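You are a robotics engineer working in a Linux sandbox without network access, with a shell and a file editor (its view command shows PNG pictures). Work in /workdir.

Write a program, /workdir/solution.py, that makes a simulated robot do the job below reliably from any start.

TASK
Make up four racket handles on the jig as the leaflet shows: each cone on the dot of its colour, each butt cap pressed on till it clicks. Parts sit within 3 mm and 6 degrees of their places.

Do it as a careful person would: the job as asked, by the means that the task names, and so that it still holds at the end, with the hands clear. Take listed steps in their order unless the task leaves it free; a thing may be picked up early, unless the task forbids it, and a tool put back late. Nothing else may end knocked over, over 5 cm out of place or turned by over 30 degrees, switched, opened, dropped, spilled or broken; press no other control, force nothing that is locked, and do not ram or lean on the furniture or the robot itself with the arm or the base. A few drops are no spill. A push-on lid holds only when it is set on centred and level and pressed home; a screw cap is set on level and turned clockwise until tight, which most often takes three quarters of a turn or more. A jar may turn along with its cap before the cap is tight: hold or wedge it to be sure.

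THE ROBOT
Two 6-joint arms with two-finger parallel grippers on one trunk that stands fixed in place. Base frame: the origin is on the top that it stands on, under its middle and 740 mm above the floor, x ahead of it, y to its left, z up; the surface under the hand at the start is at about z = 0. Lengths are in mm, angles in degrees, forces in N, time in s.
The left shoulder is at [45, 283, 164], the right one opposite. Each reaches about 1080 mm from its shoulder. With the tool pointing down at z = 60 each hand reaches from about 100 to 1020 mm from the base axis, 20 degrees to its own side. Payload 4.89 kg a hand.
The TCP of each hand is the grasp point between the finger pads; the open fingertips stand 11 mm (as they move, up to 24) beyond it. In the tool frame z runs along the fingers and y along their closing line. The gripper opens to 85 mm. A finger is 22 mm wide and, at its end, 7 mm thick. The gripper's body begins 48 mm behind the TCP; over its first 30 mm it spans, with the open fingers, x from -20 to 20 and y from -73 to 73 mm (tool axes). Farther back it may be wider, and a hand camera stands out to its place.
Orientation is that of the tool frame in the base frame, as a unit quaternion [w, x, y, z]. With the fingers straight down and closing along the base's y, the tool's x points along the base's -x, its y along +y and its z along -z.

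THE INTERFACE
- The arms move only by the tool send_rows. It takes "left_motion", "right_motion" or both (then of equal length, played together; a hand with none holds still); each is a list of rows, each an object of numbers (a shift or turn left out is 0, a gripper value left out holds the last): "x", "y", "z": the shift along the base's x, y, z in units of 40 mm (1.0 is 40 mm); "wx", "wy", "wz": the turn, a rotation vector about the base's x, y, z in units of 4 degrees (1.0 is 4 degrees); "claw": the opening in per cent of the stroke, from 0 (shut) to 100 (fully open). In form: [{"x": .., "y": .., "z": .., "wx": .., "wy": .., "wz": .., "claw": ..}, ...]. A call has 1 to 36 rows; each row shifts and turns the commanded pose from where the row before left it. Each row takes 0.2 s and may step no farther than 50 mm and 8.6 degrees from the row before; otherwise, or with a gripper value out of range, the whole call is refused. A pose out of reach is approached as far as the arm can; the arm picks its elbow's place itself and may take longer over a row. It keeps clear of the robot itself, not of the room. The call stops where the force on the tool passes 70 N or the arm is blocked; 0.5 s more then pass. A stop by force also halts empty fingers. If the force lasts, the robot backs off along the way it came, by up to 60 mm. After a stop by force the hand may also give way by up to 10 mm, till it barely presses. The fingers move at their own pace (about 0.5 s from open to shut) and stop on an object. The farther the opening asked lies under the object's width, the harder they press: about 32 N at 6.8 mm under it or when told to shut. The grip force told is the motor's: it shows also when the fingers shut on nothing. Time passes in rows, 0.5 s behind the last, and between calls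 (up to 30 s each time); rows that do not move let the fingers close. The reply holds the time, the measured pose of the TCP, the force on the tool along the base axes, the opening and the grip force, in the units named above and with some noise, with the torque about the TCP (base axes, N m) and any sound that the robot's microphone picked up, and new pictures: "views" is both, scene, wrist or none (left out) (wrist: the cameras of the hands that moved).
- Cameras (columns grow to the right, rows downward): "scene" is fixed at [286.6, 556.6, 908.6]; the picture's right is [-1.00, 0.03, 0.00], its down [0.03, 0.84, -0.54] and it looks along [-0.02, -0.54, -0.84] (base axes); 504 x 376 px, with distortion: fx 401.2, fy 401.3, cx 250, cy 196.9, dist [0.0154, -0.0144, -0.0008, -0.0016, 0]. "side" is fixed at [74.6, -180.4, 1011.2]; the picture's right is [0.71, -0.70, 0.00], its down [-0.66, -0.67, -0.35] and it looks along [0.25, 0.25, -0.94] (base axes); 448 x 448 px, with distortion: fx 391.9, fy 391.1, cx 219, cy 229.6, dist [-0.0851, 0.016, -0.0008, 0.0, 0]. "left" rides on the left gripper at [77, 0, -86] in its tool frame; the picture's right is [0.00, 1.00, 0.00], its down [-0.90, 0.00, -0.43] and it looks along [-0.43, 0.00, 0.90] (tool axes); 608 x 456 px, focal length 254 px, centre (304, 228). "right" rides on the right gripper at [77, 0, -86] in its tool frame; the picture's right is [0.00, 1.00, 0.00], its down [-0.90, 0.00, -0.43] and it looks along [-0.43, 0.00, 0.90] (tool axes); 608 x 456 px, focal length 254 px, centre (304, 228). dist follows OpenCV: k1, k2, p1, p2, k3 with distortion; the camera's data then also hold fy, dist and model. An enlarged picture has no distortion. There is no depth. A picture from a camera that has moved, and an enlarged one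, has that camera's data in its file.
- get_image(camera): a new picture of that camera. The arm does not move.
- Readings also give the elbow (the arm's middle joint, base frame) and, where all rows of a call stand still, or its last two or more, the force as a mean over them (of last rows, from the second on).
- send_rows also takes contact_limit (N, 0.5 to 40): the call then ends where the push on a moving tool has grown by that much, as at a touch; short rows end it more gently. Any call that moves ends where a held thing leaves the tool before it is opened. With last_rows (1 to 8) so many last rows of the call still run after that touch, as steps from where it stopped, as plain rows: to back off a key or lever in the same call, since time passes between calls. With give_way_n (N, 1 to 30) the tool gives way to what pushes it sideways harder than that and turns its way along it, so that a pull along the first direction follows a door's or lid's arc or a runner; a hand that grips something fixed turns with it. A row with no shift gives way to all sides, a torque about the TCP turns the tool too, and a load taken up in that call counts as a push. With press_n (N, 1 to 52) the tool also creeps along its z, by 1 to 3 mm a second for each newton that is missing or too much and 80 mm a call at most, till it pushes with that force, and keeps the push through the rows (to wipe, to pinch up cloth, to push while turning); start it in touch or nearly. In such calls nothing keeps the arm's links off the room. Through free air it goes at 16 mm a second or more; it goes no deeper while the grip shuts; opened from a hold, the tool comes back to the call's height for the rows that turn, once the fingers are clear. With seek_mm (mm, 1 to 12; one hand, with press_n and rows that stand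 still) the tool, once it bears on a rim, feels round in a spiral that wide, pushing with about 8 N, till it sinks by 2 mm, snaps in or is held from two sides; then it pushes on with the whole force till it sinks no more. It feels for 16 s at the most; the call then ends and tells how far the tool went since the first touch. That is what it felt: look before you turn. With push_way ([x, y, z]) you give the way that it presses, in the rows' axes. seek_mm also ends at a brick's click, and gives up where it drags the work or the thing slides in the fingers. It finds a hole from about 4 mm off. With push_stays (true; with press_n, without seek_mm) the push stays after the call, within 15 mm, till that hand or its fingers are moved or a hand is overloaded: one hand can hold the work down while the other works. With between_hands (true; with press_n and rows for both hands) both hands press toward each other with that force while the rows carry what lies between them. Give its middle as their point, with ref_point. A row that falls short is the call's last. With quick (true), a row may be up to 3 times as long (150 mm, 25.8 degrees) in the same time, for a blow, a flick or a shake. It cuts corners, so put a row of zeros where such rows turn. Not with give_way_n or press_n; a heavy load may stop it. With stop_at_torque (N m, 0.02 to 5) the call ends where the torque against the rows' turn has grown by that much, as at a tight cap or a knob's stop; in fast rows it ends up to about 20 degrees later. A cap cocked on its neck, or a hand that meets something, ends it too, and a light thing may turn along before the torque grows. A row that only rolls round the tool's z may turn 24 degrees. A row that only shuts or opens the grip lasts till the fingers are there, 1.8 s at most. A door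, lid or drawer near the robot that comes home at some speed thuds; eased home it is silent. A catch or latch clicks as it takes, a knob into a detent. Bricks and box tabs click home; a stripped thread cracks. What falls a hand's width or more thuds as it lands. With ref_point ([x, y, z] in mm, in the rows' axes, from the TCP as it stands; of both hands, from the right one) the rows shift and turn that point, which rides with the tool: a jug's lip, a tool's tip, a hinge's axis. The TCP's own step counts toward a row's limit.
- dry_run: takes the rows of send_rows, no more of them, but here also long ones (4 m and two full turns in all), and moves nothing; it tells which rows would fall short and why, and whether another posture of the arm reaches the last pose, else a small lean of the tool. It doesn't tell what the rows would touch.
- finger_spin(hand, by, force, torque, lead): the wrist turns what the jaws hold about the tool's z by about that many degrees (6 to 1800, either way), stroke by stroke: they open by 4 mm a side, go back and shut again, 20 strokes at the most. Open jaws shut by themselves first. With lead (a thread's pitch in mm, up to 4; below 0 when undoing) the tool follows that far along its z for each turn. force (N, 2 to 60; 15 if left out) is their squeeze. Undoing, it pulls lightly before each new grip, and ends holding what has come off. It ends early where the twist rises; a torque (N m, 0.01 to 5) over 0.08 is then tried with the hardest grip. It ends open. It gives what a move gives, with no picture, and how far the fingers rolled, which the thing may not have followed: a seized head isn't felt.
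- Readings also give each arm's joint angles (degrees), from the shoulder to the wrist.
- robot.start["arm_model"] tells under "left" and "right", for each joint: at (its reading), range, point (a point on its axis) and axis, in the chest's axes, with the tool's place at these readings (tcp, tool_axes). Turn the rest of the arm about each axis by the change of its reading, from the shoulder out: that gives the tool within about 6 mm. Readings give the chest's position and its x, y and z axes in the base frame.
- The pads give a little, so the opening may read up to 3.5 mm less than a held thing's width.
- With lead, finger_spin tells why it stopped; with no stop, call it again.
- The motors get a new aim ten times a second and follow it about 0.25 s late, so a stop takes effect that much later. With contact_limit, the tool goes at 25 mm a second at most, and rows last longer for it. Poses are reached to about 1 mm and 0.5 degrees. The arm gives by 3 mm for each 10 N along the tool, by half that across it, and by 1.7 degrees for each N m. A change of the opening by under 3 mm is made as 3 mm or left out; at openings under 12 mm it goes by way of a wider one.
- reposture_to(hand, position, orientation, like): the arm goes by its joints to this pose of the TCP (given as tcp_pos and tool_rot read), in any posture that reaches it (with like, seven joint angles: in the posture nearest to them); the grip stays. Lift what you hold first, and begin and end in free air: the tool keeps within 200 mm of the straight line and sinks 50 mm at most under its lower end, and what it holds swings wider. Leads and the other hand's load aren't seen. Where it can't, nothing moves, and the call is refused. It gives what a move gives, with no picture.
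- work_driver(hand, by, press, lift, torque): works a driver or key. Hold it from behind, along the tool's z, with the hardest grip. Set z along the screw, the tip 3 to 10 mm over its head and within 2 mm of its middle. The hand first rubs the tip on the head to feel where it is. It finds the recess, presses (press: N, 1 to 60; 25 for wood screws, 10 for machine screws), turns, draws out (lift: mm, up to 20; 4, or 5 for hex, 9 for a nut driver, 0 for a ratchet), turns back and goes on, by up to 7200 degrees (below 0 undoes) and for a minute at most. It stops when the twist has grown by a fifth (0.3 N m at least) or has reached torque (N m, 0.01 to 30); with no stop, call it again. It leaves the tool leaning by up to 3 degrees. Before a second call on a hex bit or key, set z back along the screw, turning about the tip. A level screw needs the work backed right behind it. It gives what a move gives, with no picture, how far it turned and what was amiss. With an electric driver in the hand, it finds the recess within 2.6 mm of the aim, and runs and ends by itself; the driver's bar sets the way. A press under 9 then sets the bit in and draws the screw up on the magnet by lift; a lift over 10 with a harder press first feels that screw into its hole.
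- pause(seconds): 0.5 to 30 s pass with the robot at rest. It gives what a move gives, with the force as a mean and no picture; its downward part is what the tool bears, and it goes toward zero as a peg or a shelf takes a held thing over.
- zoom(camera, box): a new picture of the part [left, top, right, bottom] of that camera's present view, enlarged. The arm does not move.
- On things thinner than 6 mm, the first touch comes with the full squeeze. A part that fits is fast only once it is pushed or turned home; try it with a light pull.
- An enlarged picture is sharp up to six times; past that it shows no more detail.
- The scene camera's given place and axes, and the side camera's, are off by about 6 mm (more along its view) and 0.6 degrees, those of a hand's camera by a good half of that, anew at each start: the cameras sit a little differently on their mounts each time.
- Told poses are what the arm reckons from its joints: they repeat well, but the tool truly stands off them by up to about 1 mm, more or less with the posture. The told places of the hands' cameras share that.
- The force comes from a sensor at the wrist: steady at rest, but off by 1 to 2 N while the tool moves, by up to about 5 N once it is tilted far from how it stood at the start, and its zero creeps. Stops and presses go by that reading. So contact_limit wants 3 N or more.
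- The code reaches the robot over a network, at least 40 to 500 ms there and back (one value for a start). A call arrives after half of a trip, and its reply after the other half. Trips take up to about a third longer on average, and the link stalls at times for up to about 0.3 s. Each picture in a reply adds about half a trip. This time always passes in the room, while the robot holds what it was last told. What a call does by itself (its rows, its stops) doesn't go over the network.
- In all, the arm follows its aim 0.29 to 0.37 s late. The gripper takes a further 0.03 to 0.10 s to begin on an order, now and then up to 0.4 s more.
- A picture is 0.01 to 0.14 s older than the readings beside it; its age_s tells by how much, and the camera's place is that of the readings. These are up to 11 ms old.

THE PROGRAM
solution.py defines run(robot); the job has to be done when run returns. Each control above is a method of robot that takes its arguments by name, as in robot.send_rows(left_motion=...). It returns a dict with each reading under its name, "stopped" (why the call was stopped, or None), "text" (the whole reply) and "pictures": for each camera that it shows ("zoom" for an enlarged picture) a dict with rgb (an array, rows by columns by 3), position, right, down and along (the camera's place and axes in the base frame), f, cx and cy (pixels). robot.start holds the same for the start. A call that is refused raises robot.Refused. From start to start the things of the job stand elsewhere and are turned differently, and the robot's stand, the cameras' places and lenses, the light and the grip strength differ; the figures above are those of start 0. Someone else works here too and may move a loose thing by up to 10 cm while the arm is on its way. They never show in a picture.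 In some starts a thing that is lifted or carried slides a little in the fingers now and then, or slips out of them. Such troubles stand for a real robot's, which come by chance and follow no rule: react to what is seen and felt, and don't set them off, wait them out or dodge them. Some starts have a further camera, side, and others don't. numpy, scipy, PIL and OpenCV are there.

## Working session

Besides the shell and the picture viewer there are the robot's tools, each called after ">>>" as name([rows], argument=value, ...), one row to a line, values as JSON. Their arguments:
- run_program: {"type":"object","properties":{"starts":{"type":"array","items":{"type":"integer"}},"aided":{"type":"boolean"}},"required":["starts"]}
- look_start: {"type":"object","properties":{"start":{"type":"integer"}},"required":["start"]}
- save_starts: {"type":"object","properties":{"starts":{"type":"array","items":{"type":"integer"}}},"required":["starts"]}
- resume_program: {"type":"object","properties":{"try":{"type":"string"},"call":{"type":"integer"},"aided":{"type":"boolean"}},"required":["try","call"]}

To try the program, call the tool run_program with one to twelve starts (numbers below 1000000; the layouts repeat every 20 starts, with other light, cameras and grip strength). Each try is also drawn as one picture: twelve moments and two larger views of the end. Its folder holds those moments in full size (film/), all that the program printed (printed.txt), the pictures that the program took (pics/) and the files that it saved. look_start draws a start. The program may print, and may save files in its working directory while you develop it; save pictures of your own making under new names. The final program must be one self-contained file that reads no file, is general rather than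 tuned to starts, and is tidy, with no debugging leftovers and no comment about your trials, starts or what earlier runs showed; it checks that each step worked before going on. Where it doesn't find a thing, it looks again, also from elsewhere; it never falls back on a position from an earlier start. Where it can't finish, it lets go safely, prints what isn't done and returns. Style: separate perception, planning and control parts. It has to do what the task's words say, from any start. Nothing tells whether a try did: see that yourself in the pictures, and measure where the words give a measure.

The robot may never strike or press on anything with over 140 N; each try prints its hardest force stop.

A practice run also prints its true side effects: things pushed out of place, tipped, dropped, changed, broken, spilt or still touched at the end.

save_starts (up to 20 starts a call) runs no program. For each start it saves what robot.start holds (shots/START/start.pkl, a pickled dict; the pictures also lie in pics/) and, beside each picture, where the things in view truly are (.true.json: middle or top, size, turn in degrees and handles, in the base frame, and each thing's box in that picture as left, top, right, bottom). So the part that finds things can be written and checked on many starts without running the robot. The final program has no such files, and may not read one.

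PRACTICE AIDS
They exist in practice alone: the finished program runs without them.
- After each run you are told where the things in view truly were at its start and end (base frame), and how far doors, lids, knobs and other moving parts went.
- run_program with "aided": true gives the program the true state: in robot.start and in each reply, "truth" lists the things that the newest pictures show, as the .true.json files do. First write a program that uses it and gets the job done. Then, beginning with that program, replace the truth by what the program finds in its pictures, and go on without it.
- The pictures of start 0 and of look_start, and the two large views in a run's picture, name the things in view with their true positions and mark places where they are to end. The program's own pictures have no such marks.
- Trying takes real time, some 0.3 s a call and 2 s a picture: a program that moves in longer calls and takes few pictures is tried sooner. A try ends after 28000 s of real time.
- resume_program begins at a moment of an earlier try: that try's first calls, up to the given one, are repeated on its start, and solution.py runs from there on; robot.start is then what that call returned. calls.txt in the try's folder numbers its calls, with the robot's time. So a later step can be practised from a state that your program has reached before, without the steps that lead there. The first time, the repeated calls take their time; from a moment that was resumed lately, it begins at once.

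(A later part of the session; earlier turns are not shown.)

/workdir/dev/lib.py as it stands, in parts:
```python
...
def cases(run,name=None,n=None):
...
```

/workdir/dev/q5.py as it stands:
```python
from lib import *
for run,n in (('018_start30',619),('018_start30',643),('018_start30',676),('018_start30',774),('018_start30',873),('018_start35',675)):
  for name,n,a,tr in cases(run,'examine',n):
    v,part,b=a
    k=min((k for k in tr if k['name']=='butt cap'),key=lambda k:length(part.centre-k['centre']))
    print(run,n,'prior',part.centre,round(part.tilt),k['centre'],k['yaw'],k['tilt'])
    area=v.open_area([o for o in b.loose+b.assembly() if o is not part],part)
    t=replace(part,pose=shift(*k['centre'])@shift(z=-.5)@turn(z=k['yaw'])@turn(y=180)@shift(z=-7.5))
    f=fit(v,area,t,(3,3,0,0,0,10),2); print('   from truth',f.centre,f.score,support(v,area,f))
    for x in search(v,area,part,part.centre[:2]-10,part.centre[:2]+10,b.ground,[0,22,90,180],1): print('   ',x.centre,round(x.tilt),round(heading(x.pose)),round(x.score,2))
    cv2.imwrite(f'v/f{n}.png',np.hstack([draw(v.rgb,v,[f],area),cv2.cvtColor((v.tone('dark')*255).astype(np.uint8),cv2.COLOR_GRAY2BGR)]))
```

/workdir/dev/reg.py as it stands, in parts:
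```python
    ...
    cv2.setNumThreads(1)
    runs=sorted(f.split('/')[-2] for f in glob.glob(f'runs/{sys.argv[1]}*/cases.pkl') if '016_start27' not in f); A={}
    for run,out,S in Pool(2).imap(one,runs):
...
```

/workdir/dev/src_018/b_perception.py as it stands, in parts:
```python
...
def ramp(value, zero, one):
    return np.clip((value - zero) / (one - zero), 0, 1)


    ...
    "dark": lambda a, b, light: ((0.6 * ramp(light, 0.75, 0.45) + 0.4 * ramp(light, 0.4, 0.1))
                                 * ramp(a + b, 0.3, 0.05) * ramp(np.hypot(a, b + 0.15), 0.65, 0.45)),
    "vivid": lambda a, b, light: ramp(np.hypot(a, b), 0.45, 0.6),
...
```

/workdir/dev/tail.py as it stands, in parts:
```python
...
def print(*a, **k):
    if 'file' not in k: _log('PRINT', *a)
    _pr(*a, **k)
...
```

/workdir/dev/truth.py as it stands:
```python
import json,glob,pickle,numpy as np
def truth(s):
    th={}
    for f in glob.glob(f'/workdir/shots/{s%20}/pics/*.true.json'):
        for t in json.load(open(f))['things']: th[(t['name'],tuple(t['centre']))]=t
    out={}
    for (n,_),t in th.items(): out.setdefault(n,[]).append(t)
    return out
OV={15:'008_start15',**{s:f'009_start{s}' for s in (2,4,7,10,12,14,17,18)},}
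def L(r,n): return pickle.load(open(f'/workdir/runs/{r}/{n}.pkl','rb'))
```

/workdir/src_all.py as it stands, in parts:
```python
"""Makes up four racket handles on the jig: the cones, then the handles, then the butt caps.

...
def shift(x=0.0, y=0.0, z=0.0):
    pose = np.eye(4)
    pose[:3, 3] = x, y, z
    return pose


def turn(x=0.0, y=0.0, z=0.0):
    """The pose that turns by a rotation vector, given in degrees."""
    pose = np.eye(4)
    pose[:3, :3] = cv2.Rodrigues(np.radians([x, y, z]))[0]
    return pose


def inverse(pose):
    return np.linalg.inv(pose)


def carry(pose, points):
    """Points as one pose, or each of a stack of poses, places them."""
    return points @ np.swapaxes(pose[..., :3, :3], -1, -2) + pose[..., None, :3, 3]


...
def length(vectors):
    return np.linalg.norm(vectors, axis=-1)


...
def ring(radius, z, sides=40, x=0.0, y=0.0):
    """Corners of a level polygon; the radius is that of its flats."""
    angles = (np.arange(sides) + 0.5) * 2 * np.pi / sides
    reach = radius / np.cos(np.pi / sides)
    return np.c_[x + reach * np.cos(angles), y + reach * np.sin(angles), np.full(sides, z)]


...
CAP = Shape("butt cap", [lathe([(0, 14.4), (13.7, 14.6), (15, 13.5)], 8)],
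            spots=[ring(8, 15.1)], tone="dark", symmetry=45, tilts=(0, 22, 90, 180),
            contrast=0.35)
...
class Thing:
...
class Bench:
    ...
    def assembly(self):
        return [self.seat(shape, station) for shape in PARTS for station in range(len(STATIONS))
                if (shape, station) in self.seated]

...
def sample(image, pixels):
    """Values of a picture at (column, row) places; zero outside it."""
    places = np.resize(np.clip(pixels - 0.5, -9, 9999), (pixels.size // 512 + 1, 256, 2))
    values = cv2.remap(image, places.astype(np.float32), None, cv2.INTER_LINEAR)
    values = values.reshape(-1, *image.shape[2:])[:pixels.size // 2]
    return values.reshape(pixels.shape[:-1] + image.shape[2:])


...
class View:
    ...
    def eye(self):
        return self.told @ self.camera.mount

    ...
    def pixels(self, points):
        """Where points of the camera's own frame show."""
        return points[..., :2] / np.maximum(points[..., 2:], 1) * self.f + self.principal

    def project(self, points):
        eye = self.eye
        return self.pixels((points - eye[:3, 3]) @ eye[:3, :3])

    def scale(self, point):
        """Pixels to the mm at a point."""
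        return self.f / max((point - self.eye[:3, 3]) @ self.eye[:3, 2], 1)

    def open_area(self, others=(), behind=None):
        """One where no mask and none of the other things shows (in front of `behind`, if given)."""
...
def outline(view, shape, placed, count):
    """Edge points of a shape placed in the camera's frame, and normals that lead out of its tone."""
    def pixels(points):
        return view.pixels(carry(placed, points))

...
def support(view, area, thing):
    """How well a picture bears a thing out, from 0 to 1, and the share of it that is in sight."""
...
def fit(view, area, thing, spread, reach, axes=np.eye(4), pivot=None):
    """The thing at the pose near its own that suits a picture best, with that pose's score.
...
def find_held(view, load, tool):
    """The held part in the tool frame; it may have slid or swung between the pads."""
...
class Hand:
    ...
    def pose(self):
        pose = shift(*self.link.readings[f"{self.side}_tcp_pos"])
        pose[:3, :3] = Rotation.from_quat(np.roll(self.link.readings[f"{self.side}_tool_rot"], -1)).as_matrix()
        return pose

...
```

View /workdir/v/a.png

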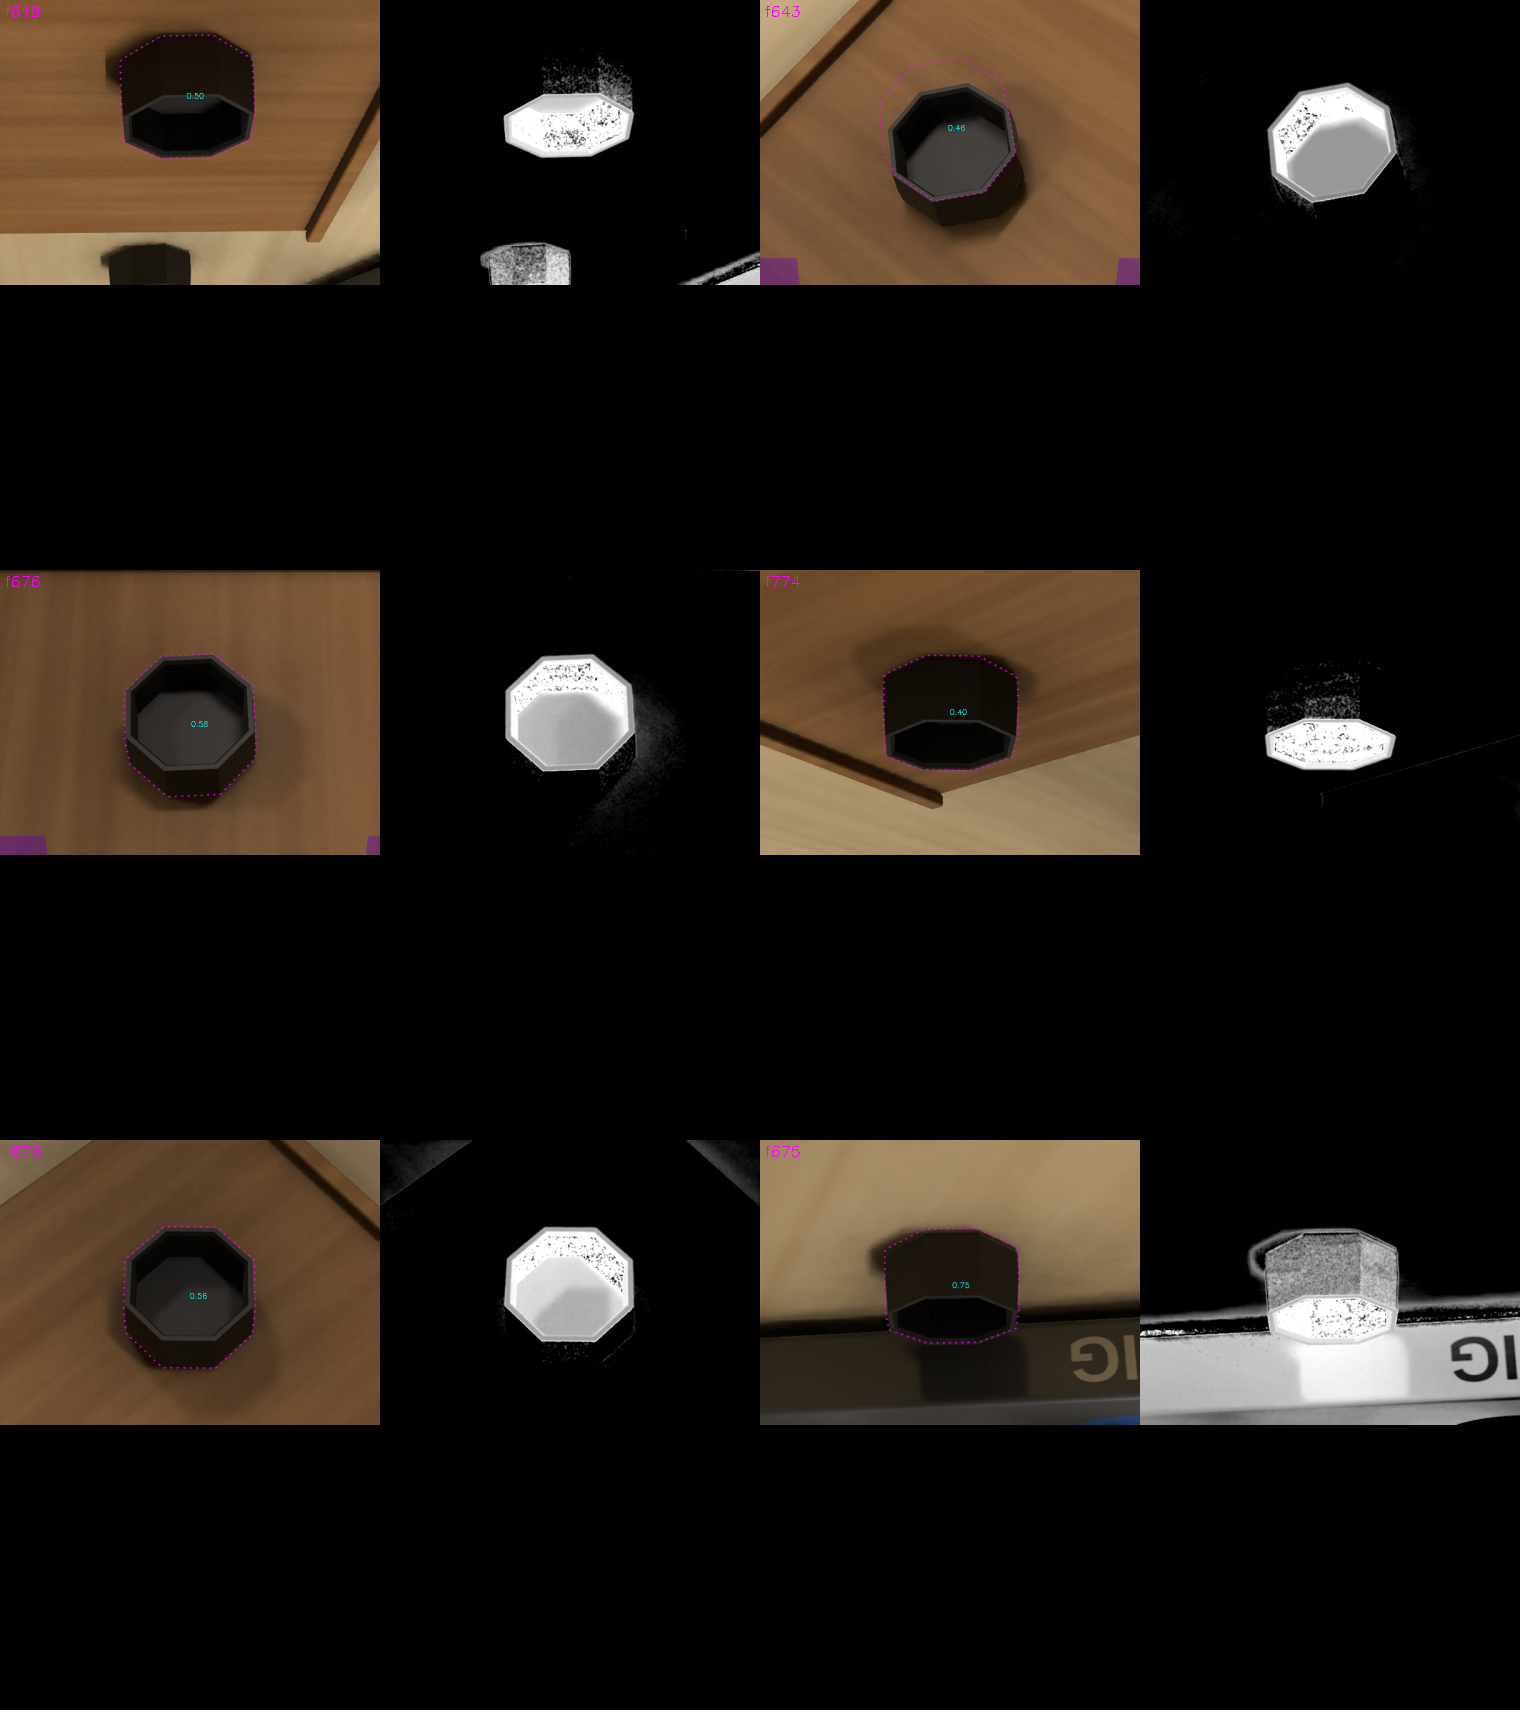

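```bash
cd /workdir && export OMP_NUM_THREADS=1 && cat > dev/q6.py <<'EOF'
from lib import *
rows=[]
for run in sorted(f.split('/')[-2] for f in glob.glob('runs/01[78]*/cases.pkl')):
  for name,n,a,tr in cases(run,'examine'):
    v,part,b=a
    if part.shape is not CAP: continue
    k=min((k for k in tr if k['name']=='butt cap'),key=lambda k:length(part.centre-k['centre']))
    if k['tilt'] not in (0,180) or length(part.centre-k['centre'])>20: continue
    area=v.open_area([o for o in b.loose+b.assembly() if o is not part],part)
    t=replace(part,pose=shift(*k['centre'])@shift(z=-.5)@turn(z=k['yaw'])@turn(y=k['tilt'])@shift(z=-7.5))
    f=fit(v,area,t,(1.5,1.5,0,0,0,4),1.5)
    up=f.pose if k['tilt']==0 else f.pose@shift(z=15)@turn(y=180)
    # side wall points facing the camera
    pts=np.vstack([ring(14.4,z,64) for z in (3,6,9,12)]); w=carry(up,pts); nrm=(pts*(1,1,0))@up[:3,:3].T/14.4
    s=v.eye[:3,3]-w; s/=length(s)[:,None]; vis=np.sum(s*nrm,1)>.25
    if vis.sum()<5: continue
    px=v.project(w[vis]); I=[sample(m,px) for m in (v.light,v.a,v.b)]
    pl=inverse(v.eye)@f.pose; p,nn=outline(v,replace(CAP,spots=[]),pl,100); px=v.pixels(carry(pl,p))+nn*2*v.scale(f.centre)
    O=[sample(m,px) for m in (v.light,v.a,v.b)]; d=O[0]<np.percentile(O[0],12)
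    print(run[:11],n,k['tilt'],'z',k['centre'][2],f's{f.score:.2f}','side L',np.percentile(I[0],(10,50,90)),'a',np.median(I[1]).round(2),'b',np.median(I[2]).round(2),'| shadow L',np.median(O[0][d]).round(2),'a',np.median(O[1][d]).round(2),'b',np.median(O[2][d]).round(2),'| round',np.median(O[0]).round(2))
EOF
python dev/q6.py; tail -22 v/reg_base.txt | cut -c1-900
```

```text
017_start20 290 0 z 16.0 s0.84 side L [0.14 0.15 0.19] a 0.13 b 0.12 | shadow L 0.19 a 0.21 b 0.36 | round 0.4
017_start20 328 0 z 16.0 s0.83 side L [0.13 0.15 0.21] a 0.16 b 0.12 | shadow L 0.31 a 0.21 b 0.31 | round 0.42
017_start20 365 0 z 16.0 s0.92 side L [0.17 0.21 0.22] a 0.07 b 0.08 | shadow L 0.31 a 0.2 b 0.22 | round 0.43
017_start20 404 0 z 16.0 s1.00 side L [0.15 0.2  0.22] a 0.07 b 0.03 | shadow L 0.3 a 0.21 b 0.28 | round 0.37
017_start26 291 0 z 16.0 s0.75 side L [0.16 0.16 0.22] a 0.16 b 0.14 | shadow L 0.38 a 0.21 b 0.23 | round 0.43
017_start26 328 0 z 16.0 s0.76 side L [0.13 0.14 0.18] a 0.16 b 0.21 | shadow L 0.21 a 0.23 b 0.33 | round 0.44
017_start27 275 0 z 16.0 s0.75 side L [0.17 0.18 0.23] a 0.16 b 0.2 | shadow L 0.31 a 0.22 b 0.26 | round 0.48
017_start27 311 0 z 16.0 s0.79 side L [0.15 0.17 0.23] a 0.12 b 0.1 | shadow L 0.43 a 0.21 b 0.2 | round 0.49
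017_start27 350 0 z 16.0 s0.83 side L [0.1  0.12 0.19] a 0.13 b 0.25 | shadow L 0.25 a 0.22 b 0.27 | round 0.61
017_start27 389 0 z 8.0 s0.93 side L [0.17 0.2  0.26] a 0.04 b 0.09 | shadow L 0.5 a 0.03 b 0.01 | round 0.86
017_start30 283 0 z 16.0 s0.81 side L [0.13 0.14 0.2 ] a 0.15 b 0.13 | shadow L 0.25 a 0.23 b 0.32 | round 0.36
017_start30 387 0 z 16.0 s1.00 side L [0.13 0.18 0.19] a 0.02 b 0.06 | shadow L 0.15 a 0.1 b 0.27 | round 0.4
017_start31 275 0 z 16.0 s0.79 side L [0.13 0.14 0.19] a 0.18 b 0.16 | shadow L 0.35 a 0.23 b 0.28 | round 0.4
017_start31 312 0 z 16.0 s0.78 side L [0.14 0.17 0.22] a 0.14 b 0.09 | shadow L 0.39 a 0.24 b 0.29 | round 0.44
017_start31 336 0 z 16.0 s0.79 side L [0.14 0.16 0.22] a 0.14 b 0.13 | shadow L 0.4 a 0.22 b 0.27 | round 0.43
017_start35 289 0 z 16.0 s0.73 side L [0.1  0.11 0.13] a 0.24 b 0.29 | shadow L 0.12 a 0.38 b 0.6 | round 0.31
017_start35 331 0 z 16.0 s0.76 side L [0.07 0.09 0.1 ] a 0.27 b 0.24 | shadow L 0.11 a 0.37 b 0.68 | round 0.29
017_start35 367 0 z 16.0 s0.73 side L [0.08 0.09 0.12] a 0.29 b 0.29 | shadow L 0.16 a 0.34 b 0.6 | round 0.31
017_start36 276 0 z 16.0 s0.83 side L [0.12 0.12 0.13] a 0.14 b 0.19 | shadow L 0.21 a 0.24 b 0.34 | round 0.37
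017_start36 313 0 z 8.0 s0.91 side L [0.11 0.13 0.16] a 0.02 b 0.07 | shadow L 0.05 a 0.32 b 0.41 | round 0.37
017_start36 350 0 z 8.0 s0.85 side L [0.07 0.08 0.09] a 0.08 b 0.19 | shadow L 0.08 a 0.11 b 0.34 | round 0.48
017_start36 387 0 z 16.0 s0.91 side L [0.08 0.09 0.11] a 0.15 b 0.17 | shadow L 0.14 a 0.25 b 0.4 | round 0.31
017_start36 391 0 z 16.0 s0.93 side L [0.1  0.18 0.2 ] a 0.08 b 0.09 | shadow L 0.21 a 0.23 b 0.34 | round 0.34
017_start36 414 0 z 16.0 s0.82 side L [0.13 0.13 0.18] a 0.17 b 0.15 | shadow L 0.26 a 0.21 b 0.29 | round 0.35
017_start38 310 0 z 16.0 s0.76 side L [0.17 0.18 0.25] a 0.21 b 0.19 | shadow L 0.47 a 0.2 b 0.2 | round 0.57
017_start38 347 0 z 16.0 s0.83 side L [0.11 0.13 0.14] a 0.17 b 0.26 | shadow L 0.28 a 0.2 b 0.23 | round 0.67
017_start38 388 0 z 8.0 s0.93 side L [0.16 0.18 0.22] a 0.04 b 0.1 | shadow L 0.17 a 0.27 b 0.5 | round 0.6
017_start38 425 0 z 8.0 s0.83 side L [0.07 0.16 0.23] a 0.09 b 0.16 | shadow L 0.53 a 0.07 b 0.07 | round 0.91
017_start39 321 0 z 16.0 s0.75 side L [0.15 0.16 0.22] a 0.19 b 0.22 | shadow L 0.45 a 0.2 b 0.21 | round 0.55
017_start39 357 0 z 16.0 s0.89 side L [0.11 0.12 0.18] a 0.13 b 0.18 | shadow L 0.2 a 0.25 b 0.37 | round 0.5
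018_start20 549 0 z 16.0 s0.91 side L [0.2  0.2  0.22] a 0.07 b 0.04 | shadow L 0.31 a 0.2 b 0.23 | round 0.43
018_start20 577 0 z 16.0 s0.78 side L [0.11 0.12 0.15] a 0.17 b 0.21 | shadow L 0.05 a 0.19 b 0.21 | round 0.27
018_start20 618 0 z 16.0 s0.93 side L [0.2  0.22 0.25] a 0.08 b 0.03 | shadow L 0.33 a 0.23 b 0.34 | round 0.4
018_start20 728 180 z 8.0 s1.00 side L [0.2  0.22 0.24] a 0.01 b 0.02 | shadow L 0.57 a 0.03 b 0.06 | round 0.69
018_start20 737 180 z 16.0 s0.98 side L [0.15 0.16 0.17] a 0.12 b 0.07 | shadow L 0.39 a 0.21 b 0.25 | round 0.44
018_start20 741 180 z 8.0 s0.96 side L [0.16 0.18 0.25] a 0.01 b 0.03 | shadow L 0.28 a 0.05 b 0.16 | round 0.88
018_start20 905 180 z 16.0 s0.97 side L [0.1  0.12 0.15] a 0.12 b 0.11 | shadow L 0.24 a 0.23 b 0.32 | round 0.5
018_start20 963 0 z 8.0 s1.00 side L [0.25 0.28 0.29] a 0.01 b 0.04 | shadow L 0.58 a 0.02 b 0.06 | round 0.84
018_start30 508 0 z 16.0 s0.80 side L [0.13 0.15 0.2 ] a 0.15 b 0.13 | shadow L 0.24 a 0.08 b 0.18 | round 0.36
018_start30 619 180 z 16.0 s0.50 side L [0.08 0.1  0.12] a 0.19 b 0.18 | shadow L 0.28 a 0.24 b 0.34 | round 0.53
018_start30 643 180 z 16.0 s0.47 side L [0.4  0.43 0.45] a -0.08 b -0.22 | shadow L 0.1 a 0.21 b 0.25 | round 0.53
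018_start30 676 180 z 16.0 s0.59 side L [0.08 0.09 0.13] a 0.18 b 0.26 | shadow L 0.24 a 0.23 b 0.27 | round 0.44
018_start30 709 180 z 8.0 s0.87 side L [0.2  0.21 0.23] a 0.03 b 0.05 | shadow L 0.35 a 0.03 b 0.06 | round 0.91
018_start30 713 180 z 8.0 s0.76 side L [0.14 0.16 0.18] a 0.04 b 0.08 | shadow L 0.44 a 0.02 b 0.02 | round 0.67
018_start30 718 180 z 8.0 s0.92 side L [0.19 0.2  0.23] a 0.03 b 0.04 | shadow L 0.4 a 0.03 b 0.04 | round 0.64
018_start30 760 180 z 16.0 s0.63 side L [0.09 0.1  0.14] a 0.17 b 0.28 | shadow L 0.25 a 0.21 b 0.22 | round 0.43
018_start30 769 180 z 16.0 s0.85 side L [0.04 0.08 0.1 ] a 0.11 b 0.07 | shadow L 0.13 a 0.25 b 0.41 | round 0.25
018_start30 774 180 z 16.0 s0.40 side L [0.07 0.08 0.1 ] a 0.19 b 0.19 | shadow L 0.3 a 0.2 b 0.18 | round 0.45
018_start30 790 180 z 16.0 s0.82 side L [0.05 0.07 0.13] a 0.13 b 0.09 | shadow L 0.11 a 0.23 b 0.42 | round 0.24
018_start30 802 180 z 8.0 s0.83 side L [0.17 0.19 0.23] a 0.04 b 0.08 | shadow L 0.64 a 0.02 b 0.01 | round 0.8
018_start30 814 180 z 16.0 s0.53 side L [0.3  0.44 0.49] a -0.08 b -0.22 | shadow L 0.13 a 0.19 b 0.21 | round 0.53
018_start30 820 180 z 8.0 s0.93 side L [0.11 0.13 0.18] a 0.04 b 0.09 | shadow L 0.17 a 0.04 b 0.21 | round 0.32
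018_start30 869 180 z 16.0 s0.60 side L [0.08 0.09 0.13] a 0.18 b 0.25 | shadow L 0.24 a 0.22 b 0.26 | round 0.43
018_start30 873 180 z 16.0 s0.56 side L [0.1  0.11 0.12] a 0.18 b 0.21 | shadow L 0.29 a 0.19 b 0.15 | round 0.39
018_start30 890 180 z 16.0 s0.83 side L [0.06 0.07 0.13] a 0.12 b 0.08 | shadow L 0.11 a 0.23 b 0.41 | round 0.24
018_start30 911 180 z 8.0 s0.85 side L [0.18 0.19 0.24] a 0.04 b 0.08 | shadow L 0.39 a 0.02 b 0.04 | round 0.87
018_start30 942 180 z 16.0 s0.82 side L [0.06 0.07 0.13] a 0.12 b 0.08 | shadow L 0.1 a 0.23 b 0.41 | round 0.24
018_start30 991 180 z 16.0 s0.80 side L [0.06 0.08 0.13] a 0.11 b 0.07 | shadow L 0.1 a 0.24 b 0.41 | round 0.24
018_start30 1039 180 z 16.0 s0.84 side L [0.06 0.07 0.12] a 0.13 b 0.08 | shadow L 0.11 a 0.23 b 0.43 | round 0.24
018_start30 1101 180 z 16.0 s0.84 side L [0.07 0.08 0.13] a 0.12 b 0.07 | shadow L 0.11 a 0.24 b 0.41 | round 0.24
018_start30 1192 0 z 8.0 s0.99 side L [0.17 0.17 0.18] a 0.04 b 0.03 | shadow L 0.4 a 0.04 b 0.08 | round 0.6
018_start30 1263 180 z 16.0 s0.55 side L [0.09 0.1  0.14] a 0.18 b 0.25 | shadow L 0.24 a 0.21 b 0.23 | round 0.44
018_start35 422 0 z 16.0 s0.74 side L [0.11 0.12 0.17] a 0.18 b 0.26 | shadow L 0.14 a 0.31 b 0.58 | round 0.31
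018_start35 450 0 z 16.0 s0.74 side L [0.07 0.08 0.09] a 0.24 b 0.26 | shadow L 0.11 a 0.35 b 0.67 | round 0.3
018_start35 484 0 z 16.0 s0.73 side L [0.08 0.09 0.12] a 0.33 b 0.28 | shadow L 0.17 a 0.34 b 0.6 | round 0.32
018_start35 670 180 z 8.0 s0.98 side L [0.2  0.21 0.24] a 0.04 b 0.06 | shadow L 0.26 a 0.07 b 0.17 | round 0.65
018_start35 675 180 z 8.0 s0.76 side L [0.16 0.17 0.19] a 0.06 b 0.08 | shadow L 0.11 a -0.0 b -0.01 | round 0.65
018_start35 693 180 z 8.0 s0.97 side L [0.15 0.16 0.18] a 0.06 b 0.07 | shadow L 0.43 a 0.03 b 0.08 | round 0.65
018_start35 713 180 z 8.0 s0.92 side L [0.2  0.21 0.24] a 0.05 b 0.07 | shadow L 0.27 a 0.07 b 0.17 | round 0.65
018_start39 376 0 z 16.0 s0.74 side L [0.14 0.15 0.23] a 0.23 b 0.28 | shadow L 0.45 a 0.2 b 0.22 | round 0.56
018_start39 404 0 z 16.0 s0.78 side L [0.1  0.11 0.16] a 0.16 b 0.2 | shadow L 0.26 a 0.2 b 0.3 | round 0.45
018_start39 409 0 z 16.0 s0.79 side L [0.09 0.11 0.17] a 0.18 b 0.25 | shadow L 0.2 a 0.23 b 0.36 | round 0.48
018_start39 479 0 z 8.0 s0.95 side L [0.15 0.18 0.22] a 0.04 b 0.09 | shadow L 0.06 a 0.11 b 0.44 | round 0.56
013_start22 107 find_seated blue cone e2.0 s0.51 t0/0; 159 track butt cap e2.1 s0.53 t17/18; 160 examine yellow cone e4.6 s0.99 t80/80; 454 track MISS cone board
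013_start24 104 find_seated blue cone e1.4 s0.53 t0/0; 346 track butt cap e9.2 s0.70 t56/0
013_start32 127 find_seated blue cone e1.3 s0.53 t0/0; 210 track handle e7.5 s0.50 t1/0
013_start34 14 survey red cone e9.4 s1.00 t80/80; 14 survey butt cap e9.2 s1.00 t0/0; 14 survey butt cap e9.3 s0.95 t0/0; 103 find_seated blue cone e2.0 s0.55 t0/0; 107 track butt cap e11.5 s0.48 t28/0; 108 examine red cone e3.5 s1.00 t80/80
016_start21 102 find_seated blue cone e2.3 s0.54 t0/0; 219 track handle e2.6 s0.55 t2/0; 243 track handle e77.0 s0.71 t89/0; 244 examine TROUBLE the handle is not where it was; 248 track handle e74.5 s0.70 t95/0; 249 examine handle e77.3 s0.59 t89/0; 418 track MISS cone board
016_start23 14 survey handle e9.2 s0.96 t2/0; 103 find_seated blue cone e2.0 s0.51 t0/0
016_start25 126 find_seated blue cone e2.6 s0.51 t0/0; 405 find_held butt cap e3.1 s0.74 t5/1
016_start28 14 survey yellow cone e9.2 s1.00 t1/0; 14 survey green cone e9.4 s1.00 t0/0; 14 survey butt cap e9.3 s1.00 t20/22; 14 survey butt cap e9.0 s0.99 t21/24
016_start29 14 survey green cone e9.4 s1.00 t0/0; 127 find_seated blue cone e1.9 s0.53 t0/0; 149 find_seated yellow cone e1.7 s0.54 t0/0
016_start33 101 find_seated blue cone e1.6 s0.52 t0/0
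016_start37 83 track butt cap e85.8 s0.78 t71/0; 102 track butt cap e84.8 s0.78 t104/0; 148 track MISS cone board; 207 track handle e1.2 s0.55 t1/0
017_start20 16 survey yellow cone e10.3 s1.00 t1/0; 16 survey green cone e10.3 s1.00 t0/0; 16 survey butt cap e10.0 s0.96 t0/0; 16 survey butt cap e9.8 s0.89 t0/0; 16 survey butt cap e9.6 s1.00 t174/0; 16 survey butt cap e9.9 s0.83 t0/0; 105 find_seated blue cone e1.6 s0.52 t0/0
017_start26 16 survey jig e12.4 s0.98 t0/0; 16 survey blue cone e12.0 s1.00 t0/0; 16 survey red cone e12.3 s1.00 t1/0; 16 survey green cone e12.0 s1.00 t1/0; 16 survey handle e14.3 s0.91 t2/0; 16 survey handle e13.1 s0.91 t1/0; 16 survey handle e14.4 s0.87 t2/0; 16 survey butt cap e9.3 s0.98 t98/0; 16 survey butt cap e12.4 s0.84 t0/0; 16 survey butt cap e12.1 s0.83 t19/19; 16 survey butt cap e11.8 s0.81 t20/20; 131 track butt cap e0.6 s0.51 t0/0; 143 find_held yellow cone e4.0 s1.00 t1/4; 154 find_held yellow cone e4.5 s1.00 t0/3
017_start27 16 survey red cone e12.3 s0.99 t0/0; 83 find_seated blue cone e1.9 s0.52 t0/0; 148 track handle e6.7 s0.92 t0/0
017_start30 16 survey jig e10.7 s0.98 t0/0; 16 survey red cone e10.9 s0.99 t0/0; 16 survey handle e12.5 s0.99 t1/0; 16 survey handle e13.8 s0.95 t1/0; 16 survey butt cap e10.7 s1.00 t0/0; 16 survey butt cap e11.1 s1.00 t0/0; 83 find_seated blue cone e1.6 s0.52 t0/0; 86 track butt cap e8.8 s1.00 t0/0; 166 survey butt cap e10.1 s1.00 t0/0; 278 survey butt cap e10.1 s1.00 t0/0
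017_start31 408 track MISS cone board
017_start35 105 find_seated blue cone e1.6 s0.52 t0/0; 167 track handle e7.3 s0.91 t6/0; 289 examine butt cap e3.6 s0.68 t15/0
```

```bash
cd /workdir && export OMP_NUM_THREADS=1 && tail -32 v/reg_base.txt | cut -c1-600 | tail -24; python - <<'EOF'
import sys
sys.path.insert(0,'dev'); from sub import sub
sub('src/b_perception.py',[("""                                 * ramp(a + b, 0.3, 0.05) * ramp(np.hypot(a, b + 0.15), 0.65, 0.45)),""",
"""                                 * ramp((a + b) * (light + 0.03), 0.125, 0.04)
                                 * ramp(np.hypot(a, b + 0.15), 0.65, 0.45)),""")])
EOF
python dev/q5.py && python - <<'EOF'
import cv2,numpy as np
ims=[cv2.resize(cv2.imread(f'/workdir/v/f{n}.png'),None,fx=.55,fy=.55,interpolation=cv2.INTER_AREA) for n in (619,643,676,774,873,675)]
cv2.imwrite('/workdir/v/a.png',np.vstack([np.hstack(ims[i:i+2]) for i in (0,2,4)]))
EOF
```

```text
013_start22 107 find_seated blue cone e2.0 s0.51 t0/0; 159 track butt cap e2.1 s0.53 t17/18; 160 examine yellow cone e4.6 s0.99 t80/80; 454 track MISS cone board
013_start24 104 find_seated blue cone e1.4 s0.53 t0/0; 346 track butt cap e9.2 s0.70 t56/0
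013_start32 127 find_seated blue cone e1.3 s0.53 t0/0; 210 track handle e7.5 s0.50 t1/0
013_start34 14 survey red cone e9.4 s1.00 t80/80; 14 survey butt cap e9.2 s1.00 t0/0; 14 survey butt cap e9.3 s0.95 t0/0; 103 find_seated blue cone e2.0 s0.55 t0/0; 107 track butt cap e11.5 s0.48 t28/0; 108 examine red cone e3.5 s1.00 t80/80
016_start21 102 find_seated blue cone e2.3 s0.54 t0/0; 219 track handle e2.6 s0.55 t2/0; 243 track handle e77.0 s0.71 t89/0; 244 examine TROUBLE the handle is not where it was; 248 track handle e74.5 s0.70 t95/0; 249 examine handle e77.3 s0.59 t89/0; 418 track MISS cone board
016_start23 14 survey handle e9.2 s0.96 t2/0; 103 find_seated blue cone e2.0 s0.51 t0/0
016_start25 126 find_seated blue cone e2.6 s0.51 t0/0; 405 find_held butt cap e3.1 s0.74 t5/1
016_start28 14 survey yellow cone e9.2 s1.00 t1/0; 14 survey green cone e9.4 s1.00 t0/0; 14 survey butt cap e9.3 s1.00 t20/22; 14 survey butt cap e9.0 s0.99 t21/24
016_start29 14 survey green cone e9.4 s1.00 t0/0; 127 find_seated blue cone e1.9 s0.53 t0/0; 149 find_seated yellow cone e1.7 s0.54 t0/0
016_start33 101 find_seated blue cone e1.6 s0.52 t0/0
016_start37 83 track butt cap e85.8 s0.78 t71/0; 102 track butt cap e84.8 s0.78 t104/0; 148 track MISS cone board; 207 track handle e1.2 s0.55 t1/0
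017_start20 16 survey yellow cone e10.3 s1.00 t1/0; 16 survey green cone e10.3 s1.00 t0/0; 16 survey butt cap e10.0 s0.96 t0/0; 16 survey butt cap e9.8 s0.89 t0/0; 16 survey butt cap e9.6 s1.00 t174/0; 16 survey butt cap e9.9 s0.83 t0/0; 105 find_seated blue cone e1.6 s0.52 t0/0
017_start26 16 survey jig e12.4 s0.98 t0/0; 16 survey blue cone e12.0 s1.00 t0/0; 16 survey red cone e12.3 s1.00 t1/0; 16 survey green cone e12.0 s1.00 t1/0; 16 survey handle e14.3 s0.91 t2/0; 16 survey handle e13.1 s0.91 t1/0; 16 survey handle e14.4 s0.87 t2/0; 16 survey butt cap e9.3 s0.98 t98/0; 16 survey butt cap e12.4 s0.84 t0/0; 16 survey butt cap e12.1 s0.83 t19/19; 16 survey butt cap e11.8 s0.81 t20/20; 131 track butt cap e0.6 s0.51 t0/0; 143 find_held yellow cone e4.0 s1.00 t1/4; 154 find_held yellow cone e4.5 s1.00 t0/3
017_start27 16 survey red cone e12.3 s0.99 t0/0; 83 find_seated blue cone e1.9 s0.52 t0/0; 148 track handle e6.7 s0.92 t0/0
017_start30 16 survey jig e10.7 s0.98 t0/0; 16 survey red cone e10.9 s0.99 t0/0; 16 survey handle e12.5 s0.99 t1/0; 16 survey handle e13.8 s0.95 t1/0; 16 survey butt cap e10.7 s1.00 t0/0; 16 survey butt cap e11.1 s1.00 t0/0; 83 find_seated blue cone e1.6 s0.52 t0/0; 86 track butt cap e8.8 s1.00 t0/0; 166 survey butt cap e10.1 s1.00 t0/0; 278 survey butt cap e10.1 s1.00 t0/0
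017_start31 408 track MISS cone board
017_start35 105 find_seated blue cone e1.6 s0.52 t0/0; 167 track handle e7.3 s0.91 t6/0; 289 examine butt cap e3.6 s0.68 t15/0
017_start36 81 find_seated yellow cone e2.5 s0.52 t0/0; 103 find_seated blue cone e1.2 s0.54 t1/0
017_start38 16 survey yellow cone e9.4 s1.00 t0/0; 16 survey butt cap e9.3 s0.82 t0/0; 58 survey butt cap e9.3 s0.95 t0/0; 64 track butt cap e9.6 s1.00 t0/0; 86 track butt cap e11.0 s0.85 t0/0; 131 track butt cap e7.2 s0.82 t38/0; 263 find_held handle e7.2 s0.83 t2/0; 274 find_held handle e3.4 s0.83 t1/1
018_start30 619 prior [ 321.5  -200.63   17.56] 171 [323.0, -216.0, 16.0] -87.0 180
   from truth [ 323.79 -218.84   15.5 ] 0.8636363636363636 (np.float64(0.8636363636363636), np.float64(1.0))
    [ 325.13 -229.86   24.09] 47 3 0.64
    [ 322.33 -217.9    22.08] 32 -171 0.35
    [ 322.99 -207.52   24.24] 67 93 0.3
    [ 323.78 -219.42   15.73] 179 -176 0.92
018_start30 643 prior [ 325.19 -218.3    22.46] 145 [323.0, -216.0, 16.0] -87.0 180
   from truth [ 325.66 -218.34   15.5 ] 0.9818181818181818 (np.float64(0.9818181818181818), np.float64(1.0))
    [ 329.05 -220.33   23.72] 45 14 0.68
    [ 327.09 -219.28   18.79] 13 -42 0.59
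    [ 329.33 -220.6    24.2 ] 115 -47 0.24
    [ 325.91 -218.49   15.99] 178 -177 0.98
018_start30 676 prior [ 325.06 -216.66   21.84] 146 [323.0, -216.0, 16.0] -87.0 180
   from truth [ 325.44 -216.5    15.5 ] 0.9636363636363636 (np.float64(0.9636363636363636), np.float64(1.0))
    [ 325.12 -216.61   15.5 ] 0 3 0.64
    [ 328.59 -216.11   23.34] 39 1 0.62
    [ 329.27 -216.04   23.99] 119 0 0.27
    [ 325.53 -216.5    15.67] 179 -177 0.99
018_start30 774 prior [ 324.56 -213.67   16.62] 175 [323.0, -216.0, 16.0] -87.0 180
   from truth [ 323.53 -214.9    15.5 ] 0.9798534799604466 (np.float64(0.9798534799604466), np.float64(1.0))
    [ 322.99 -215.73   15.5 ] 0 4 0.73
    [ 323.6  -216.12   15.5 ] 0 -177 0.55
    [ 332.09 -204.63   24.75] 104 60 0.45
    [ 323.6  -214.78   15.55] 180 -177 0.99
018_start30 873 prior [ 324.23 -215.56   21.32] 153 [323.0, -216.0, 16.0] -87.0 180
   from truth [ 324.35 -214.88   15.5 ] 0.9778597788128597 (np.float64(0.9778597788128597), np.float64(1.0))
    [ 324.18 -215.18   15.5 ] 0 3 0.61
    [ 326.73 -212.31   23.48] 41 51 0.56
    [ 326.16 -211.55   24.6 ] 105 36 0.52
    [ 324.51 -214.69   15.99] 178 -177 0.87
018_start35 675 prior [ 421.06 -147.27    9.78] 171 [415.0, -137.0, 8.0] 155.0 180
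   from truth [ 417.77 -140.81    7.5 ] 0.6700591964841606 (np.float64(0.6700591964841606), np.float64(1.0))
    [ 418.35 -140.95    7.5 ] 0 15 0.52
    [ 419.47 -140.16    7.5 ] 0 139 0.49
    [ 424.93 -156.51   16.05] 51 112 0.49
    [ 419.49 -144.17    8.63] 175 -164 0.74
```

View /workdir/v/a.png

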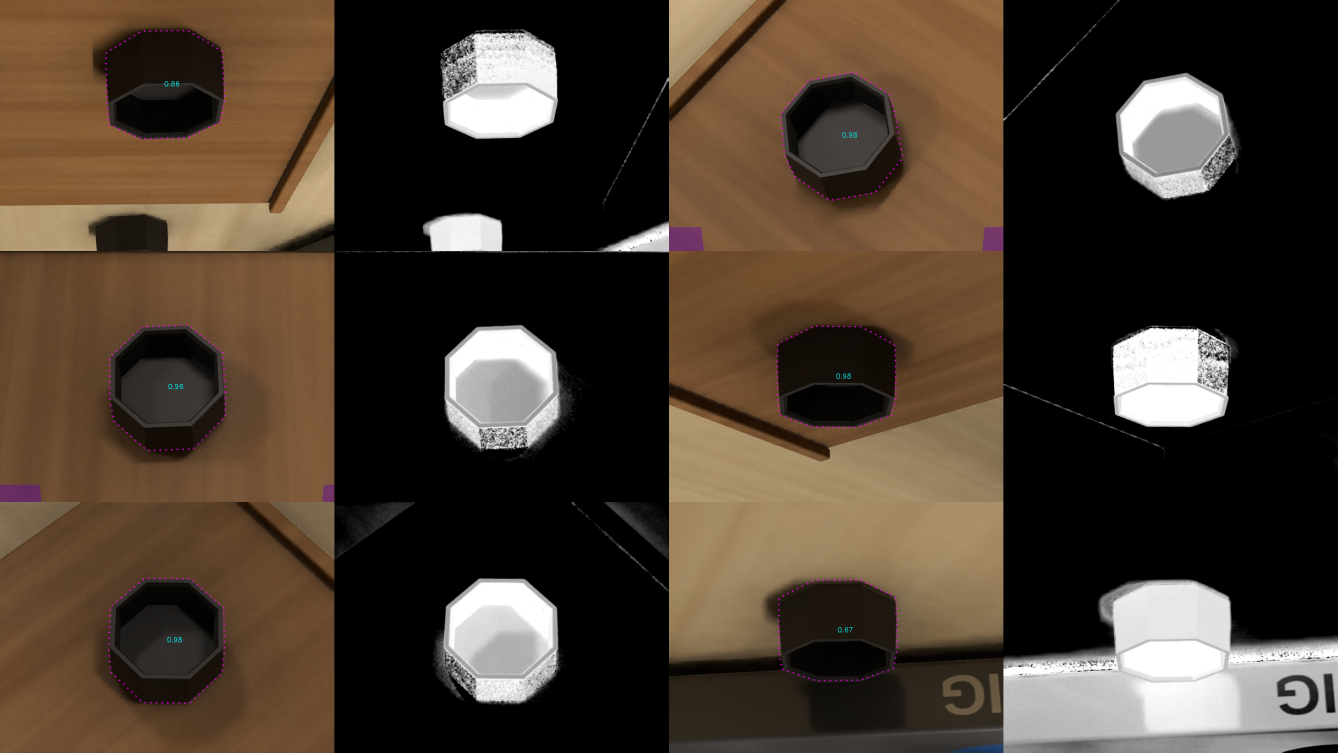

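```bash
cd /workdir && export OMP_NUM_THREADS=1 && cat > dev/q7.py <<'EOF'
from lib import *
def ratio(view,area,cap):
    sight=view.eye[:3,3]-cap.centre; facing=sight@cap.pose[:3,2]/length(sight); z=CAP.top*(facing>0)
    inner,outer=(view.project(carry(cap.pose,np.vstack([ring(r,z,16) for r in radii]))) for radii in ((2,4,5.5),(10,11,12.5)))
    return facing,np.median(sample(view.light,inner))/(np.percentile(sample(view.light,outer),70)+1e-3),sample(area,inner).mean(),np.median(sample(view.light,inner))
R={}
for run in sorted(f.split('/')[-2] for f in glob.glob('runs/01[678]*/cases.pkl') if '016_start27' not in f):
  for name,n,a,tr in cases(run):
    if name=='examine' and a[1].shape is CAP:
        v,part,b=a; L=[(v,part.centre)]
    elif name=='survey' and (n<20 or run.startswith('018') and n>500):
        b=a[1]; L=[(v,np.array(k['centre'])) for v in a[0][:6] for k in tr if k['name']=='butt cap' and k['centre'][2]<30]
    elif name=='find_held' and a[1].shape is CAP:
        try: r=find_held(*a)
        except Trouble: continue
        t=replace(r,pose=a[2]@r.pose); k=min((k for k in tr if k['name']=='butt cap'),key=lambda k:length(t.centre-k['centre']))
        R.setdefault(('held',k['tilt']>90),[]).append((*ratio(a[0],a[0].open_area(behind=t),t),r.score,run,n)); continue
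    else: continue
    for v,c in L:
        k=min((k for k in tr if k['name']=='butt cap'),key=lambda k:length(c-k['centre']))
        if k['tilt'] not in (0,180) or length(c-k['centre'])>20: continue
        t=Thing(CAP,shift(*k['centre'])@shift(z=-.5)@turn(z=k['yaw'])@turn(y=k['tilt'])@shift(z=-7.5)); area=v.open_area()
        if support(v,area,t)[1]<.9: continue
        f=fit(v,area,t,(8,8,0,0,0,10),6)
        if f.score>.6: R.setdefault((name,k['tilt']>90),[]).append((*ratio(v,area,f),f.score,run,n))
for k,v in sorted(R.items()):
    x=np.array([e[:5] for e in v]); print(k,len(v),'facing',np.percentile(x[:,0],(0,50,100)),'ratio',np.percentile(x[:,1],(0,2,10,50,90,98,100)),'open',np.percentile(x[:,2],(0,10,50)),'light',np.percentile(x[:,3],(0,2,50,98,100)),'score',np.percentile(x[:,4],(0,5,50)))
    print('    ',[(e[5][:11],e[6],round(e[0],2),round(float(e[1]),2),round(e[4],2)) for e in sorted(v,key=lambda e:e[1],reverse=k[1])[:6]])
EOF
time python dev/q7.py
```

```text
('examine', False) 65 facing [0.8  0.93 0.96] ratio [1.98 2.14 2.21 2.82 3.06 3.22 3.4 ] open [1. 1. 1.] light [0.57 0.58 0.95 1.26 1.36] score [0.84 0.92 1.  ]
     [('016_start29', 350, np.float64(0.93), 1.98, np.float64(1.0)), ('016_start28', 342, np.float64(0.94), 2.13, np.float64(1.0)), ('017_start27', 316, np.float64(0.96), 2.17, np.float64(0.99)), ('017_start38', 347, np.float64(0.93), 2.18, np.float64(0.99)), ('017_start38', 388, np.float64(0.92), 2.19, np.float64(0.96)), ('018_start39', 409, np.float64(0.92), 2.2, np.float64(0.94))]
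('examine', True) 58 facing [-0.97 -0.94 -0.42] ratio [0.13 0.18 0.91 1.12 1.21 1.35 1.39] open [1. 1. 1.] light [0.01 0.02 0.25 0.49 0.49] score [0.7  0.83 0.98]
     [('018_start35', 693, np.float64(-0.85), 1.39, np.float64(1.0)), ('018_start20', 905, np.float64(-0.92), 1.36, np.float64(1.0)), ('018_start20', 737, np.float64(-0.94), 1.27, np.float64(1.0)), ('018_start20', 896, np.float64(-0.97), 1.26, np.float64(0.96)), ('018_start30', 1263, np.float64(-0.92), 1.22, np.float64(0.93)), ('018_start20', 900, np.float64(-0.97), 1.21, np.float64(0.97))]
('held', False) 82 facing [0.11 0.82 0.99] ratio [0.91 1.   1.54 2.5  3.35 4.09 4.89] open [1. 1. 1.] light [0.16 0.18 0.46 1.03 1.05] score [0.68 0.8  0.97]
     [('018_start20', 865, np.float64(0.14), 0.91, np.float64(0.89)), ('018_start20', 837, np.float64(0.14), 0.99, np.float64(0.87)), ('018_start35', 614, np.float64(0.11), 1.0, np.float64(0.76)), ('018_start20', 829, np.float64(0.11), 1.01, np.float64(0.68)), ('017_start27', 361, np.float64(0.8), 1.19, np.float64(0.88)), ('016_start29', 360, np.float64(0.81), 1.23, np.float64(0.87))]
('survey', False) 276 facing [0.76 0.91 1.  ] ratio [2.2  2.29 2.41 2.71 2.98 3.07 3.15] open [1. 1. 1.] light [0.72 0.76 1.03 1.23 1.32] score [0.82 0.92 1.  ]
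     [('017_start27', 16, np.float64(0.8), 2.2, np.float64(1.0)), ('016_start21', 14, np.float64(0.83), 2.24, np.float64(0.98)), ('016_start33', 14, np.float64(0.91), 2.27, np.float64(0.9)), ('017_start31', 16, np.float64(0.98), 2.28, np.float64(1.0)), ('017_start31', 16, np.float64(0.98), 2.28, np.float64(1.0)), ('016_start29', 14, np.float64(0.99), 2.29, np.float64(1.0))]
('survey', True) 143 facing [-0.97 -0.9  -0.83] ratio [0.76 0.8  0.83 0.96 1.04 1.06 1.07] open [1. 1. 1.] light [0.14 0.14 0.21 0.5  0.51] score [0.74 0.78 1.  ]
     [('018_start30', 1214, np.float64(-0.94), 1.07, np.float64(1.0)), ('018_start30', 986, np.float64(-0.94), 1.07, np.float64(1.0)), ('018_start30', 745, np.float64(-0.97), 1.06, np.float64(1.0)), ('018_start30', 785, np.float64(-0.94), 1.06, np.float64(1.0)), ('018_start30', 1096, np.float64(-0.94), 1.06, np.float64(1.0)), ('018_start30', 745, np.float64(-0.94), 1.05, np.float64(1.0))]
real	6m45.428s
user	4m16.489s
sys	0m2.494s
```

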